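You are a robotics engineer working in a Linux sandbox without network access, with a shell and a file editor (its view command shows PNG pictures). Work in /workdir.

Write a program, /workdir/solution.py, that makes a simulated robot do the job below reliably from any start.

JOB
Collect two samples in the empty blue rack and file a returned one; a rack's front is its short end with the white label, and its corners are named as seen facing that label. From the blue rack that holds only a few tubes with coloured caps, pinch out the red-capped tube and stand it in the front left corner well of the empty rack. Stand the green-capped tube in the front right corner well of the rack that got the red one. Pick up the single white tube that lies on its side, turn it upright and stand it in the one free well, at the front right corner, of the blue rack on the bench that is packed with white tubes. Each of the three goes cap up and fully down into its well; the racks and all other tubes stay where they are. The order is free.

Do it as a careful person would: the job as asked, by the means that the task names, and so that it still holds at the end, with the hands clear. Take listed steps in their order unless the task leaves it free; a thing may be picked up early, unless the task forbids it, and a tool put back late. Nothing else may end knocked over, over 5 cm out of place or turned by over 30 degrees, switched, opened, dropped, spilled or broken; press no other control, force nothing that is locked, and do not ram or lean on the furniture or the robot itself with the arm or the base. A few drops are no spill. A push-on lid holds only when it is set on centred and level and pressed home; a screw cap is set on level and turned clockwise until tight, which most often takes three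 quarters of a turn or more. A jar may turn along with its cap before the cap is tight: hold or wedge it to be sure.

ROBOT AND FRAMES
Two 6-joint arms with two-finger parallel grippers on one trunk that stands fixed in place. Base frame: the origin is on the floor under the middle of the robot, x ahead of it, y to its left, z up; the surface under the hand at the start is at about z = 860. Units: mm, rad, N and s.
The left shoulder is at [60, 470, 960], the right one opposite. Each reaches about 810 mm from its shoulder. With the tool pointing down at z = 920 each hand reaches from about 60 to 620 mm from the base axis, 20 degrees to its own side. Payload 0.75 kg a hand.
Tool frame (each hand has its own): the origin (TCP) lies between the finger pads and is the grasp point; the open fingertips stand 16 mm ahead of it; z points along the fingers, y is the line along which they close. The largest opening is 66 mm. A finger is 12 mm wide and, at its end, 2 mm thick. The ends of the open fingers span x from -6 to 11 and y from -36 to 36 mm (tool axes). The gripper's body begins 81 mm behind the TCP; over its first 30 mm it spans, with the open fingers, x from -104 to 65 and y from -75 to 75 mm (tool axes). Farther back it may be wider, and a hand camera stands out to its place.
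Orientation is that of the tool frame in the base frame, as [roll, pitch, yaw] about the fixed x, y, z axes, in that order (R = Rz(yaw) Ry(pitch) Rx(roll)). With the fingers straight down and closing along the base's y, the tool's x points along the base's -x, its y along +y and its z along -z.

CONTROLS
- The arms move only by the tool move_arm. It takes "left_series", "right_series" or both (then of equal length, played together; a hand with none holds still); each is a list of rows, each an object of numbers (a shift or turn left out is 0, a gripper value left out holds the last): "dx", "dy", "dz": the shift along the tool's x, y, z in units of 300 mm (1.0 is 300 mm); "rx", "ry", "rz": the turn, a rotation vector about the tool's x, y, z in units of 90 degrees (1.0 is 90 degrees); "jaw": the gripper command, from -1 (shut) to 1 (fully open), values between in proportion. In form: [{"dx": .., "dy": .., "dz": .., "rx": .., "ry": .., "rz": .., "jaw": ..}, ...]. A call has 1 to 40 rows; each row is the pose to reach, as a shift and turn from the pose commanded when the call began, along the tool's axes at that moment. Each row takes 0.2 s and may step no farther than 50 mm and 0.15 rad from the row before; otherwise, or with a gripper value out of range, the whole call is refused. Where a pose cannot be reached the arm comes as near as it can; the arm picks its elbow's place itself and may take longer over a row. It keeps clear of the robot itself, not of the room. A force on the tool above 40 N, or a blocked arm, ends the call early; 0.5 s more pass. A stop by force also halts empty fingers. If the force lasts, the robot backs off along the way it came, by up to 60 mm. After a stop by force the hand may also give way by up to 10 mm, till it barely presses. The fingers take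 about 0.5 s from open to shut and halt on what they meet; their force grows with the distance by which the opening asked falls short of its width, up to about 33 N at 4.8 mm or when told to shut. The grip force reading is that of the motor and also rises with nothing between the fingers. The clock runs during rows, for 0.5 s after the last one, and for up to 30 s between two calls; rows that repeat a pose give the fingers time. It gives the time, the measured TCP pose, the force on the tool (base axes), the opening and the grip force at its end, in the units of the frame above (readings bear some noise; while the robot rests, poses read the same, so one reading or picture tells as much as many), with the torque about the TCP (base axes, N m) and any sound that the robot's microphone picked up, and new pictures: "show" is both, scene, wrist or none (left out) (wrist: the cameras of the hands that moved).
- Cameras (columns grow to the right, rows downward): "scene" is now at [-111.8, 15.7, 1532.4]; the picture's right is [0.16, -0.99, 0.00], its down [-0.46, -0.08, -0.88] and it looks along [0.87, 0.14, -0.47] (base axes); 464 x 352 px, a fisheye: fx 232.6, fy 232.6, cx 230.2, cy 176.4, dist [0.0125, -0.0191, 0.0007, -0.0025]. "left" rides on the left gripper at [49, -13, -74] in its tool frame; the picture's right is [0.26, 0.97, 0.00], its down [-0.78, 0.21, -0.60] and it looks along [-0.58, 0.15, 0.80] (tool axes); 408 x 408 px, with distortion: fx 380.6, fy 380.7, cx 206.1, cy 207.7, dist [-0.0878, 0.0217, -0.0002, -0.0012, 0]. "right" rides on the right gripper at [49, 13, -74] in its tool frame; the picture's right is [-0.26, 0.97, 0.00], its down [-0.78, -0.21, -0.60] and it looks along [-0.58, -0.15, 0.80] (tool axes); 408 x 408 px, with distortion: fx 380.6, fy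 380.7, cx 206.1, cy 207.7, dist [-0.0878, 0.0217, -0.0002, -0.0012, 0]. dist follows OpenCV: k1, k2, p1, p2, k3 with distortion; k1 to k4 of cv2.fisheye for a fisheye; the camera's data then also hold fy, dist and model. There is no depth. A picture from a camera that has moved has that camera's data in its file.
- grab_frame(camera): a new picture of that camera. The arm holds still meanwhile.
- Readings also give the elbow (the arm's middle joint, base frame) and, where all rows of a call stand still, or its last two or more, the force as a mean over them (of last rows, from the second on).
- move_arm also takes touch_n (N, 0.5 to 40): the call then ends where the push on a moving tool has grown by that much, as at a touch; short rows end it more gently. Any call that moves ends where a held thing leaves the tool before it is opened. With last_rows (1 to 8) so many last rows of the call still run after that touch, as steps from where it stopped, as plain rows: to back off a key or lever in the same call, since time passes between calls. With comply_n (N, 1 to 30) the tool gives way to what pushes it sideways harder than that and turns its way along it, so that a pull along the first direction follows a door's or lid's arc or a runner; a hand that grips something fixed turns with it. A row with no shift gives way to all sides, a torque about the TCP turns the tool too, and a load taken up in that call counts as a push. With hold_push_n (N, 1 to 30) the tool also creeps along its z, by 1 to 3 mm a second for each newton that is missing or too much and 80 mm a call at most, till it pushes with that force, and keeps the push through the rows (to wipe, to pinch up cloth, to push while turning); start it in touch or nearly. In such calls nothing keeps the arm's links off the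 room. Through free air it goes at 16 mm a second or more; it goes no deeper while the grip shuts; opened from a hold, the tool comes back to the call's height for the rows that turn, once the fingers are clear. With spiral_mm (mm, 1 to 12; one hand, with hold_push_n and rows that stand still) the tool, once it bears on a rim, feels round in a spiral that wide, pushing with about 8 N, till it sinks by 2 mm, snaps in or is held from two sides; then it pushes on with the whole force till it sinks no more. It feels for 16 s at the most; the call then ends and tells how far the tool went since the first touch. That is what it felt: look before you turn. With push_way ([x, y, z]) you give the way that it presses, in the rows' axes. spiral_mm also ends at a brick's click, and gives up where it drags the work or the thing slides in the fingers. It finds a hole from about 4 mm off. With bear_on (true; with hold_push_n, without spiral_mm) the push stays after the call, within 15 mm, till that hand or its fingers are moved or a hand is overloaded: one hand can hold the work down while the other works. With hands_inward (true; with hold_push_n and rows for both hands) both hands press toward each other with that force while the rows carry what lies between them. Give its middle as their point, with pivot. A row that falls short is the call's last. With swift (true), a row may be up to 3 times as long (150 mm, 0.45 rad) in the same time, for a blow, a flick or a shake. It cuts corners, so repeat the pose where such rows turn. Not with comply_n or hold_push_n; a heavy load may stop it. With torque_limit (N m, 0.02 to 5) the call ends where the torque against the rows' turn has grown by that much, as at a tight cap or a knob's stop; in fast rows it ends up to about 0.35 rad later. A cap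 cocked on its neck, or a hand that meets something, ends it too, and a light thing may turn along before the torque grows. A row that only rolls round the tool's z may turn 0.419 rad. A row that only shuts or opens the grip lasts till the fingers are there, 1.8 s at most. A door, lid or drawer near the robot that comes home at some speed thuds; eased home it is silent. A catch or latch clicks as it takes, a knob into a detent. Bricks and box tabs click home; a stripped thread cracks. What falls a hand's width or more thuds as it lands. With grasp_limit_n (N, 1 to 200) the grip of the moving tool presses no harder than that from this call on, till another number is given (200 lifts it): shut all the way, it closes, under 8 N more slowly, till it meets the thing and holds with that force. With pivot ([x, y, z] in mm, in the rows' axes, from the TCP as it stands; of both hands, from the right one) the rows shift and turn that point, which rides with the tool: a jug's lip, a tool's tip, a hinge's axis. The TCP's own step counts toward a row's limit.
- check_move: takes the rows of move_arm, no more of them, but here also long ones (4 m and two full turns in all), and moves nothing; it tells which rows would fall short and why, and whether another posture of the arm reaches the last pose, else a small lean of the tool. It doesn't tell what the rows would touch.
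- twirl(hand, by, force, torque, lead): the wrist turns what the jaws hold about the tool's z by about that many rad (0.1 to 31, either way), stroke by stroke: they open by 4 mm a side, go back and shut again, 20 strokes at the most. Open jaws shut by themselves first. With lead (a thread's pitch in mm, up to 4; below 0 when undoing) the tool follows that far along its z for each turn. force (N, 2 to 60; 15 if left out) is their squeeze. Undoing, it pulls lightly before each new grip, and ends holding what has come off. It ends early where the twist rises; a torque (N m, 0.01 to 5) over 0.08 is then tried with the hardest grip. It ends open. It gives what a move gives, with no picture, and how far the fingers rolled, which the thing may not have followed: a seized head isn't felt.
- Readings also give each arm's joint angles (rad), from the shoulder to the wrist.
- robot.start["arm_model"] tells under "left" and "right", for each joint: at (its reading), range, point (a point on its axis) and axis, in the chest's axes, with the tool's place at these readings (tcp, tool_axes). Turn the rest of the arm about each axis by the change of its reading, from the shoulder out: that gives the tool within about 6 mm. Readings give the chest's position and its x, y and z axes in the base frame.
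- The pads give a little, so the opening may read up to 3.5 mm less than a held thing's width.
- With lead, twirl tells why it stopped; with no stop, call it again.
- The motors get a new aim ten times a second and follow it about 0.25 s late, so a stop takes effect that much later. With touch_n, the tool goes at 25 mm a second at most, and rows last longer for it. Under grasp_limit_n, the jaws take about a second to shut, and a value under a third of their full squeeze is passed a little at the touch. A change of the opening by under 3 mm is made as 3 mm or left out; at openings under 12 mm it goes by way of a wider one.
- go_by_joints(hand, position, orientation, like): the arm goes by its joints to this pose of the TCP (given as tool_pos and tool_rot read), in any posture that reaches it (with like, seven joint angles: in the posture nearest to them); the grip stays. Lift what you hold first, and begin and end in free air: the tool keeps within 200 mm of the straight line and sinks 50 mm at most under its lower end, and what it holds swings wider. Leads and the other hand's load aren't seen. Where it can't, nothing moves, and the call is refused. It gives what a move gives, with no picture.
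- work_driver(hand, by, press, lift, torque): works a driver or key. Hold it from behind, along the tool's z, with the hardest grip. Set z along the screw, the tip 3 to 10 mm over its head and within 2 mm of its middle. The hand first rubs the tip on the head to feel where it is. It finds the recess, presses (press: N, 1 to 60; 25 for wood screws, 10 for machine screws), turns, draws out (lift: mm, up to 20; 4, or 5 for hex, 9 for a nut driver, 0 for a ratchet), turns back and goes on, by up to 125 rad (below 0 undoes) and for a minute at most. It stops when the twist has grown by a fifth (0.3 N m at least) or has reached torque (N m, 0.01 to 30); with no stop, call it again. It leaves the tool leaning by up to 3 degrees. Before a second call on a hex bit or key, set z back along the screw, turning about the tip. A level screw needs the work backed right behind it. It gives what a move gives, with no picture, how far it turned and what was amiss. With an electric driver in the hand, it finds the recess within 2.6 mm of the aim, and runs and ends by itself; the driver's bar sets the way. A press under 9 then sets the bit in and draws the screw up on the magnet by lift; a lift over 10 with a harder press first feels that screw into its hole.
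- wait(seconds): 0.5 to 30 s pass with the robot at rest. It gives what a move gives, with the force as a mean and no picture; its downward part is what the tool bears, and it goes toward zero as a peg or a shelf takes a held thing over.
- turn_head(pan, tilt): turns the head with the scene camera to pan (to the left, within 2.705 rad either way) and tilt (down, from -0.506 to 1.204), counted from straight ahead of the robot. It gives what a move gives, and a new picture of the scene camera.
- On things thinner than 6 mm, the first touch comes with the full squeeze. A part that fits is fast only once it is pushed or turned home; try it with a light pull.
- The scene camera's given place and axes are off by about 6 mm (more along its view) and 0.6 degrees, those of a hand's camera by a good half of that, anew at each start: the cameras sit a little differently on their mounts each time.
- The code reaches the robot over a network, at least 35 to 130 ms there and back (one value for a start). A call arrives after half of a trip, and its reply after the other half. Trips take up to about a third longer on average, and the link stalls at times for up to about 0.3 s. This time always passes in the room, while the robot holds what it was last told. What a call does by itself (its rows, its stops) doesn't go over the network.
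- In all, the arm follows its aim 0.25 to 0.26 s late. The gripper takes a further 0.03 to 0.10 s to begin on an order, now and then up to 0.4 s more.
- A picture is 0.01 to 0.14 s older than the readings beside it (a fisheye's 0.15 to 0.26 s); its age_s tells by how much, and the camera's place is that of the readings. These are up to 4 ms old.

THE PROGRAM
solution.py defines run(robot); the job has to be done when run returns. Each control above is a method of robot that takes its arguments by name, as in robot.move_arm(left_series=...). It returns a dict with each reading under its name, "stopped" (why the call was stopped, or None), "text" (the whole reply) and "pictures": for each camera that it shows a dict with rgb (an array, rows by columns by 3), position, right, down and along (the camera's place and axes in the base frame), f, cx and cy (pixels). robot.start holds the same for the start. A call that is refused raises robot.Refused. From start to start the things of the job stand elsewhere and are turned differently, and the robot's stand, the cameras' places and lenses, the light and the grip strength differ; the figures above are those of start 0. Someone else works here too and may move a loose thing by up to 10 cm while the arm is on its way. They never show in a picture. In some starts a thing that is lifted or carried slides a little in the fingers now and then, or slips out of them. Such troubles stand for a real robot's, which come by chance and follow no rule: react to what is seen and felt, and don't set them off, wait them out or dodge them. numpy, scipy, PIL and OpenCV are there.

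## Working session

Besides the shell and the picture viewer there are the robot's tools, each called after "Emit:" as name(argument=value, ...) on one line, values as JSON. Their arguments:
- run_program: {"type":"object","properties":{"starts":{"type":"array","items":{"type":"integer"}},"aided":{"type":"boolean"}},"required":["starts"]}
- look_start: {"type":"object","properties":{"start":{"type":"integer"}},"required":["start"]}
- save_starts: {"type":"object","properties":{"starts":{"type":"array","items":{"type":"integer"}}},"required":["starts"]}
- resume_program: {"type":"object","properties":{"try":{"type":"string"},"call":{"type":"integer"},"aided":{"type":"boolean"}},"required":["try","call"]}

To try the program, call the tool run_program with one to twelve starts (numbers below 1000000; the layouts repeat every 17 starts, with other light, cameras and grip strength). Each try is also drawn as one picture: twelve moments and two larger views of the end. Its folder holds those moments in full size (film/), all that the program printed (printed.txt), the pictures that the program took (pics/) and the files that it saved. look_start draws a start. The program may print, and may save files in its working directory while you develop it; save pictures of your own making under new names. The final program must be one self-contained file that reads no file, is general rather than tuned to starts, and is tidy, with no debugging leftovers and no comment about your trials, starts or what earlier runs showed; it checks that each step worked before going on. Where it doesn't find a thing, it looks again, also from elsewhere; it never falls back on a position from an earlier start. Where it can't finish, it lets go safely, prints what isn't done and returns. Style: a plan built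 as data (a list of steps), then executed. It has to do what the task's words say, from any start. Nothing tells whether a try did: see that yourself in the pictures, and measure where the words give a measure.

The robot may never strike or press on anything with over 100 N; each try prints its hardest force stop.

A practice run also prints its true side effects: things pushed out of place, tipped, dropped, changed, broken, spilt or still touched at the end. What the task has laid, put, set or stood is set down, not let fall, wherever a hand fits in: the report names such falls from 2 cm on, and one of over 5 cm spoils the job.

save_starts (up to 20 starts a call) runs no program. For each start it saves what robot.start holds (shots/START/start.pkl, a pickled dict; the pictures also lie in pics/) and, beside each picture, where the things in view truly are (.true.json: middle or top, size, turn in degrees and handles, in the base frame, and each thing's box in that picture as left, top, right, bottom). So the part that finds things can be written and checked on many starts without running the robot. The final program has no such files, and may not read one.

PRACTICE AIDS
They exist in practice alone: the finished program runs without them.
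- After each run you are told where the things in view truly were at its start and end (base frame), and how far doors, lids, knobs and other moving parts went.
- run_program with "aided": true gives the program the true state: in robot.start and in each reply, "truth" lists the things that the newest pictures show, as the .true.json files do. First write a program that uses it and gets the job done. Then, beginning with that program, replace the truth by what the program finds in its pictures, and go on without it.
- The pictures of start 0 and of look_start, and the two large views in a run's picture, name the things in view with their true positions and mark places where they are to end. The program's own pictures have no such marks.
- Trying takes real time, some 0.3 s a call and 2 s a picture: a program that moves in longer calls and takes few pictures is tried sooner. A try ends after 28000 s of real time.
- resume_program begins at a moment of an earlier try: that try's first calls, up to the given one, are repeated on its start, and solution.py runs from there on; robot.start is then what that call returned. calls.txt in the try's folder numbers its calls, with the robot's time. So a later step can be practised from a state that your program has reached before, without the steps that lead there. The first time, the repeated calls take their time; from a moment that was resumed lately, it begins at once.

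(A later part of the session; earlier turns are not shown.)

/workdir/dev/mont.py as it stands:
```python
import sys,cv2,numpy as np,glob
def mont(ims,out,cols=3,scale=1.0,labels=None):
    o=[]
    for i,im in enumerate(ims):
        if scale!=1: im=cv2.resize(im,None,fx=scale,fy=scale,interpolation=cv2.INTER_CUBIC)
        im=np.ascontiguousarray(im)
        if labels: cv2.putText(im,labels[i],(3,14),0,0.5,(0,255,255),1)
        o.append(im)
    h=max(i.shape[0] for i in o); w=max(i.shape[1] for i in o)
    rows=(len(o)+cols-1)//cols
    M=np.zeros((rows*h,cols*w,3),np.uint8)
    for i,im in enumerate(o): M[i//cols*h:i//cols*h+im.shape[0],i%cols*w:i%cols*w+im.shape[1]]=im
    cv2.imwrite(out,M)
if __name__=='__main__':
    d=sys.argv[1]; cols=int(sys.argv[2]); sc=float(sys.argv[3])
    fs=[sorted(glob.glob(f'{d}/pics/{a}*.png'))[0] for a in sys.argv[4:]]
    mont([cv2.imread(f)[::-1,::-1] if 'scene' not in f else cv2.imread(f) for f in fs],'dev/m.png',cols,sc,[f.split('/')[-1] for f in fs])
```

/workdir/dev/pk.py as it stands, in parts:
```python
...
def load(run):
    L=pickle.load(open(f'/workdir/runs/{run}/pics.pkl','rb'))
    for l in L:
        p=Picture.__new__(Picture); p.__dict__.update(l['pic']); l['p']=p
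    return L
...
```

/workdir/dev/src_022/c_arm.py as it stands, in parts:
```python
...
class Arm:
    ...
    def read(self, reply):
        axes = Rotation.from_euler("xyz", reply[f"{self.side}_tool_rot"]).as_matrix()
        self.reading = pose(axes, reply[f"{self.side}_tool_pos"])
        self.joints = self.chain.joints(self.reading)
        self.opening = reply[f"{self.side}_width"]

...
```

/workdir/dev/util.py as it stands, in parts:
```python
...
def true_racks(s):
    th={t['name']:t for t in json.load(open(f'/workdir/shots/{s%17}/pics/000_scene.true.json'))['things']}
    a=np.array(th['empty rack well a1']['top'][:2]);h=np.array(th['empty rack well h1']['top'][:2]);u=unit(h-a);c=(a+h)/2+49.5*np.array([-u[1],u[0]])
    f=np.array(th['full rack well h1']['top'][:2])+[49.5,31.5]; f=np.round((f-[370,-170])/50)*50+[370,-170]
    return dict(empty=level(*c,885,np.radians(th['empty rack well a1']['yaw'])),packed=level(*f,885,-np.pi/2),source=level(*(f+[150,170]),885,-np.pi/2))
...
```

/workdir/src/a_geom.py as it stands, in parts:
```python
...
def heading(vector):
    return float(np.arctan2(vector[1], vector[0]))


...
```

```bash
cd /workdir && cat dev/dbg.py dev/ed.py dev/mk.sh dev/lg.sh dev/v.py
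```

```text
# ===== DEBUG (not part of the final program)
import pickle, time, functools, traceback
np.set_printoptions(suppress=True,precision=1,linewidth=200)
PICS=[]; LOG=[]; DEPTH=[0]; NOW=[0.0]; STACK=[]; TRUTH={}; CALLS=[0]
def log(*a): LOG.append('%6.1f #%d '%(NOW[0],CALLS[0])+'  '*len(STACK)+' '.join(str(x) for x in a))
def brief(x):
    if isinstance(x,Arm): return x.side
    if isinstance(x,Rack): return 'rack%d%s'%((x.slot.start-24)//3,'P'*x.packed)
    if isinstance(x,Picture): return 'pic%d'%x.index
    if isinstance(x,Sighting): return 'S(%s n%d m%.1f)'%(brief(x.picture),x.marks,x.margin)
    if isinstance(x,Trace): return 'T(%s q%.2f)'%(brief(x.picture),x.quality)
    if isinstance(x,np.ndarray) and x.shape==(4,4): return 'P(%s z%s)'%(x[:3,3],np.array2string(x[:3,2],precision=2))
    if isinstance(x,(tuple,list)): return '('+','.join(brief(y) for y in x)+')'
    if isinstance(x,(float,np.floating)): return '%.2f'%x
    if isinstance(x,Scout): return ''
    return str(x).replace('\n','')
def spy(owner,name,enter=True,args=True):
    f=getattr(owner,name) if owner else globals()[name]
    @functools.wraps(f)
    def g(*a,**k):
        head=name+(brief(a) if args else '')
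        if enter: log(head); STACK.append(name)
        try: r=f(*a,**k)
        except Exception as e:
            if enter: STACK.pop()
            log(name,'RAISED',repr(e)); raise
        if enter: STACK.pop()
        if r is not None or not enter: log((name if enter else head),'->',brief(r))
        return r
    if owner: setattr(owner,name,g)
    else: globals()[name]=g
for n in 'calibrate study find_racks refind inspect find_lying pick_standing pick_lying lay_down hand_over post_spotter gauge insert seating press_home fetch file_tube clear_hands'.split():
    if hasattr(Job,n): spy(Job,n)
for n in 'sight track park meeting'.split(): spy(Job,n,False)
spy(None,'fit_mount',False,False); spy(None,'label_vote',False); spy(None,'cap_excess',False)
_picture=Arm.picture
def picture(self):
    p=_picture(self); p.index=len(PICS); d=dict(p.__dict__); d['rgb']=d['rgb'].astype(np.uint8); d.pop('grey')
    PICS.append(dict(tag=(STACK or ['-'])[-1],side=self.side,pic=d,mount=self.mount,tool=self.tool(),held=self.held,traces=[],racks=[],truth=[t for t in TRUTH.get('t',[]) if t['name']!='sample tube'])); return p
Arm.picture=picture
_trace=trace_tube
def trace_tube(picture,camera,tube,span,*a):
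    r=_trace(picture,camera,tube,span,*a); PICS[picture.index]['traces'].append(dict(camera=camera,tube=tube,span=span,args=a,heights=r.heights,pixels=r.pixels,quality=r.quality))
    if STACK[-1] in ('gauge','hand_over','pick_lying'): log('trace',brief(r),'shift px',r.pixels[0]-picture.project(camera,on_axis(tube,r.heights[0])))
    return r
_track=track_rack
def track_rack(picture,camera,packed,*a):
    r=_track(picture,camera,packed,*a); PICS[picture.index]['racks'].append(dict(prior=camera,camera=r and r.camera,packed=packed,marks=r and r.marks))
    if not a or a[0] is not ANYWHERE: log('track_rack',brief(r),r and difference(r.camera,camera,np.zeros(3))*[1,1,1,1e3,1e3,1e3])
    return r
_locate=locate_tube
def locate_tube(traces,slacks,guess,*a):
    r=_locate(traces,slacks,guess,*a)
    if STACK[-1] in ('gauge','hand_over','pick_lying') or len(traces)>1: log('locate misfit %.1f'%r[1],'foot moved',r[0][:3,3]-guess[:3,3],'axis',(r[0][:3,2]-guess[:3,2])*100)
    return r
_read=Arm.read
def read(self,reply): self.last=reply; _read(self,reply)
Arm.read=read
_descend=Arm.descend; _sink=Arm.sink; SINK=[]
def sink(self,point,goal,steer):
    r=_sink(self,point,goal,steer); e=(carry(self.tool(),point)-goal)@turn(UP*self.joints[0]); SINK.append('%.0f:%.1f,%.1f,%.1f'%(goal[2]-self.goalz,*e)); return r
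def descend(self,point,goal,heights):
    SINK.clear(); self.goalz=goal[2]; r=None
    try: r=_descend(self,point,goal,heights)
    finally: log('descend',' '.join(SINK),'Fz%.0f'%self.last[self.side+'_wrist_force'][2],'' if r else 'BLOCKED')
    return r
Arm.sink=sink; Arm.descend=descend
_creep=Arm.creep
def creep(self,point,goal,*a):
    r=_creep(self,point,goal,*a); log('creep z%.1f'%goal[2],r,'F',np.round(self.last[self.side+'_wrist_force'])); return r
Arm.creep=creep
_surprise=Map.surprise
def surprise(self,arm,rack,s):
    r=_surprise(self,arm,rack,s); PICS[s.picture.index]['surprise']=r
    if r>3: log('surprise %.1f'%r,arm.side,brief(rack),self.compare(arm,rack,s,self.state)[0]*[1,1,1,1e3,1e3,1e3])
    return r
Map.surprise=surprise
_grip=Arm.grip
def grip(self,tube):
    try: return _grip(self,tube)
    finally: log('grip',self.opening,self.last[self.side+'_gripper_force'],brief(self.held),'joints',np.array2string(self.joints,precision=2))
Arm.grip=grip
PLACES={}
def note_truth(T):
    for t in T:
        p=np.array(t.get('centre',t.get('top',[0,0,0])),float); n=t['name']
        if n!='sample tube' and ('tube' in n and 'reader' not in n or 'rack' in n):
            if n in PLACES and np.linalg.norm(PLACES[n]-p)>3 and ('rack' in n or p[2]<892 and PLACES[n][2]<892): log('TRUTH',n,PLACES[n],'->',p)
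            if n not in PLACES or np.linalg.norm(PLACES[n]-p)>3: PLACES[n]=p
class Proxy:
    def __init__(s,r): s.r=r; s.start=r.start; s.Refused=r.Refused
    def __getattr__(s,n):
        f=getattr(s.r,n)
        def g(*a,**k):
            r=f(*a,**k); CALLS[0]+=1; TRUTH['t']=r.get('truth',[]); note_truth(TRUTH['t']); NOW[0]=r.get('time_s',NOW[0])
            if r.get('stopped'): log('STOPPED',r['stopped'],'|',r['text'][:300].replace('\n',' '))
            for line in r.get('text','').split('\n'):
                if 'sound' in line.lower() or 'heard' in line.lower(): log('TEXT',line)
            return r
        return g
_run=run
def run(robot):
    try: _run(Proxy(robot))
    except Exception: LOG.append(traceback.format_exc()); print(traceback.format_exc()[-400:])
    finally:
        open('log.txt','w').write('\n'.join(LOG)+'\n'); pickle.dump(PICS,open('pics.pkl','wb'))
def sub(path, old, new, count=1):
    s=open('/workdir/'+path).read(); assert s.count(old)>=1, (path, old); open('/workdir/'+path,'w').write(s.replace(old,new) if count==0 else s.replace(old,new,count))
def between(path, start, end, new):
    s=open('/workdir/'+path).read(); i=s.index(start); j=s.index(end,i) if end else len(s); open('/workdir/'+path,'w').write(s[:i]+new+s[j:])
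A,B,C,D,E,F,G=['src/'+n+'.py' for n in 'a_geom b_vision c_arm d_world e_look f_hands g_job'.split()]
#!/bin/bash
cd /workdir; cat src/[a-y]_*.py "$@" > solution.py; python3 -m py_compile solution.py
#!/bin/bash
# lg.sh RUN from-pattern lines width [extra exclude]
grep -v '^ *File\|~~\|label_vote\|park(\|  track(\|rewatch(' /workdir/runs/$1*/log.txt | sed -n "/$2/,\$p" | grep -v "spotter\|gauge(\|sight(\|cap_excess.*None\|${5:-zzzz}" | sed 's/  */ /g' | cut -c1-${4:-150} | head -${3:-80}
# usage: v.py RUN cols scale idx [t]   (t: crops of the traces)
import sys; A=sys.argv[1:]; sys.argv=sys.argv[:1]
exec(open('/workdir/dev/pk.py').read())
def loadrun(run):
    d=glob.glob(f'/workdir/runs/{run}*')[0] if '_' not in run or not os.path.isdir('/workdir/runs/'+run) else '/workdir/runs/'+run
    L=pickle.load(open(d+'/pics.pkl','rb'))
    for l in L: l['p']=unpack(l['pic'])
    return L
if A:
    L=loadrun(A[0]); ims=[];lab=[]
    for i in eval('np.r_['+A[3].replace('N',str(len(L)))+']'):
        l=L[i]; p=l['p']; a=bgr(p,0.8)
        if len(A)>4:
            for t in l['traces'][-2:]:
                ims.append(show_trace(Trace(p,t['camera'],t['heights'],t['pixels'],t['quality']),t['tube'],t['span'])); lab.append(f"{i} {l['tag'][:8]} {t['quality']:.2f}")
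            continue
        for r in l['racks']:
            if r['camera'] is not None: draw_rack(a,p,r['camera'],h=19*r['packed'])
            else: draw_rack(a,p,r['prior'],(255,0,255),h=19*r['packed'])
        for t in l['traces']:
            for q in t['pixels']: cv2.circle(a,tuple(np.round(q).astype(int)),2,(0,0,255),-1)
        ims.append(a[::-1,::-1]); lab.append(f"{i} {l['side'][0]} {l['tag']}")
    mont(ims,'/workdir/dev/m.png',int(A[1]),float(A[2]),lab)
```

View /workdir/dev/m.png

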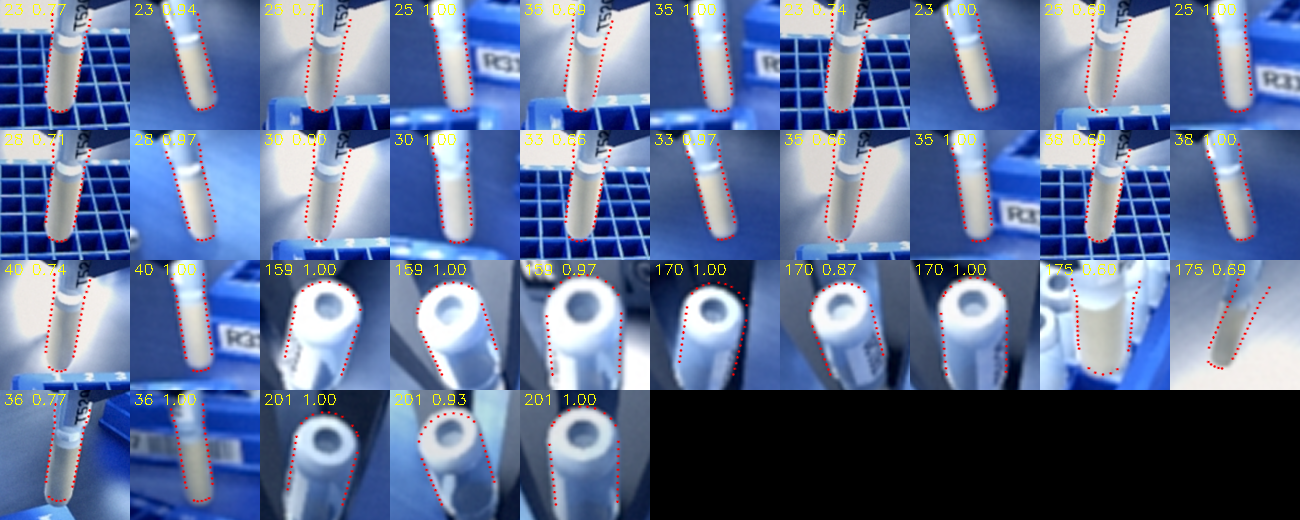

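```bash
cd /workdir && cat dev/t30.py dev/pk.py; cat dev/util.py | head -60
```

```text
import sys; R=sys.argv[1:]; sys.argv=sys.argv[:1]
exec(open('/workdir/dev/v.py').read())
import time
np.set_printoptions(suppress=True,precision=2,linewidth=200)
def crop(view,tube,size=130):
    px=tube_outline(view,tube)[0].reshape(-1,2); c=px.mean(0); half=max(22,np.abs(px-c).max()*1.3); k=size/2/half
    Mx=np.array([[k,0,size/2-k*c[0]],[0,k,size/2-k*c[1]]]); a=cv2.warpAffine(bgr(view.picture,0.8),Mx,(size,size),flags=cv2.INTER_CUBIC)
    for w in px: cv2.circle(a,tuple(np.round((Mx@[*w,1])*8).astype(int)),5,(0,0,255),-1,cv2.LINE_AA,3)
    return a[::-1,::-1]
ims=[];lab=[];E=[]
for run in R:
    L=loadrun(run); known={}
    for i,l in enumerate(L):
        for t in l['truth']: known[t['name']]=t
        if l['tag']=='gauge' and l['traces'] and L[i-1]['traces'] and L[i-1]['side']!=l['side'] and l['held'] is not None:
            packed=l['racks'][-1]['packed']
            held=[t for n,t in known.items() if n in('red capped tube','green capped tube','stray tube') and t['centre'][2]>890 and any(u['name']==n for u in l['truth'])]
            if packed: t=known['full rack well h1']; fr=level(*t['top'][:2],885,np.radians(t['yaw']))@pose(None,-well_centre((7,0)))
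            else:
                a,h=known['empty rack well a1'],known['empty rack well h1']; m=(np.array(a['top'])+h['top'])/2
                fr=level(*m[:2],885,np.radians(a['yaw']))@pose(None,[0,49.5,0])
            c=carry(inverse(fr),held[0]['centre']); hh=21 if held[0]['name'][0]=='s' else 19
            V=[View(k['p'],k['traces'][-1]['camera'],LOWER_PART,s) for k,s in ((l,0.2),(L[i-1],0.3))]
            g=l['traces'][-1]['tube'].copy(); ty=(V[0].camera@inverse(l['mount']))[:3,1]; x=unit(np.cross(ty,g[:3,2])); g[:3,0]=x; g[:3,1]=np.cross(g[:3,2],x)
            t0=time.time(); tube,q=measure_tube(V,g,35,(2,0.5,3.5,0.025,0.13,0.01)); dt=time.time()-t0
            eye=V[0].camera[:3,3]; ax=turn(UP*heading(tube[:3,3]-eye)); e=(on_axis(tube,hh)-c)@ax; E.append(e)
            print(run[-7:],i,held[0]['name'][:3],'z %.0f'%tube[2,3],'q',q,'est-true',e,'moved',(tube[:3,3]-g[:3,3])@ax,'tilt %.1f/%d'%(np.degrees(np.arccos(tube[2,2])),held[0]['tilt']))
            if q.min()<0.8: ims+=[crop(v,tube) for v in V]; lab+=['%d %.2f'%(i,x) for x in q]
        if l['tag']=='hand_over' and L[i-1]['tag']!='hand_over':
            V=[View(k['p'],k['traces'][-1]['camera'],UPPER_PART,0.8) for k in L[i:i+3]]; g=l['traces'][-1]['tube']
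            t0=time.time(); tube,q=measure_tube(V,g,13,(2.2,2.2,4,0.06,0.09,0.01)); print('HO',i,q,on_axis(tube,42)-on_axis(g,42),tube[:3,2]-g[:3,2],'%.1fs'%(time.time()-t0))
            ims+=[crop(v,tube) for v in V]; lab+=['%d %.2f'%(i,x) for x in q]
print(np.mean(E,0),np.std(E,0),dt)
mont(ims,'/workdir/dev/m.png',10,1,lab)
exec(open('/workdir/dev/util.py').read())
def load(run):
    L=pickle.load(open(f'/workdir/runs/{run}/pics.pkl','rb'))
    for l in L:
        p=Picture.__new__(Picture); p.__dict__.update(l['pic']); l['p']=p
    return L
def dot(a,p,cam,P,col=(0,255,0),r=2):
    for q in p.project(cam,np.atleast_2d(P)): cv2.circle(a,tuple(np.round(q*8).astype(int)),r*8,col,1,cv2.LINE_AA,3)
if __name__=='__main__' and len(sys.argv)>1:
    L=load(sys.argv[1]); cols=int(sys.argv[2]); sc=float(sys.argv[3]); ims=[];lab=[]
    idx=eval('np.r_['+sys.argv[4]+']') if len(sys.argv)>4 else range(len(L))
    for i in idx:
        l=L[i]; a=bgr(l['p'],0.8)
        if 'foot' in l: dot(a,l['p'],l['mount'],[l['foot'],l['foot']+42*l['axis']])
        if 'tube' in l: dot(a,l['p'],l['mount'],carry(l['tube'],[[0,0,0],[0,0,42]]))
        if 'cam' in l: draw_rack(a,l['p'],l['cam'])
        ims.append(a[::-1,::-1]); lab.append(f"{i} {l['tag']}")
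    mont(ims,'/workdir/dev/m.png',cols,sc,lab)
def frame_of(foot,axis):
    return pose(turn(np.cross(UP,axis)/max(1e-9,np.linalg.norm(np.cross(UP,axis)))*np.arccos(axis[2])),foot)
def show_trace(tr,tube,span,size=200):
    p=tr.picture; px,_,_=tube_outline(p,tr.camera,tube,span); ref=p.project(tr.camera,on_axis(tube,tr.heights))@[1,1j]; got=tr.pixels@[1,1j]
    sp=(got[1]-got[0])/(ref[1]-ref[0]); z=(px.reshape(-1,2)@[1,1j]-ref[0])*sp+got[0]
    c=z.mean(); half=max(25,np.abs(z-c).max()*1.4); k=size/2/half
    Mx=np.array([[k,0,size/2-k*c.real],[0,k,size/2-k*c.imag]]); a=cv2.warpAffine(bgr(p,0.8),Mx,(size,size),flags=cv2.INTER_CUBIC)
    for w,col in [(v,(0,0,255)) for v in z]+[(v,(0,255,0)) for v in got]+[(ref[0],(255,0,255))]:
        cv2.circle(a,tuple(np.round((Mx@[w.real,w.imag,1])*8).astype(int)),8,col,-1,cv2.LINE_AA,3)
    return a[::-1,::-1]
import sys,os,json,pickle,glob,time
sys.path.insert(0,'/workdir/dev')
from mont import mont
for f in sorted(glob.glob('/workdir/src/[a-y]_*.py')): exec(compile(open(f).read(),f,'exec'))
np.set_printoptions(suppress=True,precision=2,linewidth=200)
def mkpic(r,side):
    M=pose(Rotation.from_euler('xyz',r[side+'_tool_rot']).as_matrix(),r[side+'_tool_pos'])
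    return Picture(r['pictures'][side],M,np.delete(r[side+'_joint angles'],2),r[side+'_width'])
def bgr(p,gamma=1): return np.ascontiguousarray((255*(p.rgb[:,:,::-1]/255)**gamma).astype(np.uint8))
def draw_rack(a,p,cam,col=(0,255,0),h=0):
    P=p.project(cam,np.array([[-36,-54,h],[36,-54,h],[36,54,h],[-36,54,h]]))
    cv2.polylines(a,[np.round(P*8).astype(np.int32)],True,col,1,cv2.LINE_AA,3); cv2.line(a,tuple(P[0].astype(int)),tuple(P[1].astype(int)),(0,0,255),1)
def true_racks(s):
    th={t['name']:t for t in json.load(open(f'/workdir/shots/{s%17}/pics/000_scene.true.json'))['things']}
    a=np.array(th['empty rack well a1']['top'][:2]);h=np.array(th['empty rack well h1']['top'][:2]);u=unit(h-a);c=(a+h)/2+49.5*np.array([-u[1],u[0]])
    f=np.array(th['full rack well h1']['top'][:2])+[49.5,31.5]; f=np.round((f-[370,-170])/50)*50+[370,-170]
    return dict(empty=level(*c,885,np.radians(th['empty rack well a1']['yaw'])),packed=level(*f,885,-np.pi/2),source=level(*(f+[150,170]),885,-np.pi/2))
def unpack(d):
    p=Picture.__new__(Picture); p.__dict__.update(d); p.rgb=np.asarray(p.rgb,np.float32); p.grey=cv2.cvtColor(p.rgb,cv2.COLOR_RGB2GRAY); return p
```

```bash
cd /workdir && cat > dev/t31.py <<'E'
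exec(open('/workdir/dev/util.py').read())
for s in range(17):
    th={t['name']:t for t in json.load(open(f'/workdir/shots/{s%17}/pics/000_scene.true.json'))['things']}
    R=true_racks(s)
    print(s,'empty',R['empty'][:2,3].round(),int(np.degrees(heading(R['empty'][:3,0]))),'packed',R['packed'][:2,3],'stray',th.get('stray tube',{}).get('centre'))
print([ (t['name'],t.get('centre',t.get('top')),t.get('size')) for t in th.values() if t['name']!='sample tube'])
E
python3 dev/t31.py
```

```text
0 empty [370.  14.] 170 packed [ 420. -170.] stray [410.0, 179.0, 864.0]
1 empty [314.   6.] 153 packed [ 370. -170.] stray [360.0, 179.0, 864.0]
2 empty [338.  15.] 113 packed [ 370. -170.] stray [360.0, 179.0, 864.0]
3 empty [393.  -2.] 72 packed [ 420. -170.] stray [410.0, 179.0, 864.0]
4 empty [338. -54.] 114 packed [ 370. -220.] stray [360.0, 129.0, 864.0]
5 empty [332.  20.] 100 packed [ 370. -170.] stray [360.0, 179.0, 864.0]
6 empty [333.  30.] 108 packed [ 370. -120.] stray [360.0, 229.0, 864.0]
7 empty [337.  10.] -156 packed [ 370. -170.] stray [360.0, 179.0, 864.0]
8 empty [383.  -8.] -151 packed [ 420. -170.] stray [410.0, 179.0, 864.0]
9 empty [390.  47.] -77 packed [ 420. -120.] stray [410.0, 229.0, 864.0]
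10 empty [316.  19.] 53 packed [ 370. -170.] stray [360.0, 179.0, 864.0]
11 empty [388.  58.] 68 packed [ 420. -120.] stray [410.0, 229.0, 864.0]
12 empty [311. -33.] 34 packed [ 370. -220.] stray None
13 empty [322. -33.] -73 packed [ 370. -220.] stray [360.0, 129.0, 864.0]
14 empty [398.  10.] -165 packed [ 420. -170.] stray [410.0, 179.0, 864.0]
15 empty [391.  -2.] 97 packed [ 420. -170.] stray [410.0, 179.0, 864.0]
16 empty [344.  11.] 78 packed [ 370. -170.] stray [360.0, 179.0, 864.0]
[('red capped tube', [471.0, 31.0, 881.0], [8.0, 8.0, 38.0]), ('empty rack well a1', [386.0, -30.0, 862.0], [8.0, 8.0]), ('green capped tube', [470.0, -32.0, 881.0], [8.0, 8.0, 38.0]), ('empty rack well h1', [399.0, 31.0, 862.0], [8.0, 8.0]), ('stray tube', [360.0, 179.0, 864.0], [8.0, 8.0, 42.0]), ('full rack well h1', [320.0, -202.0, 862.0], [8.0, 8.0])]
```

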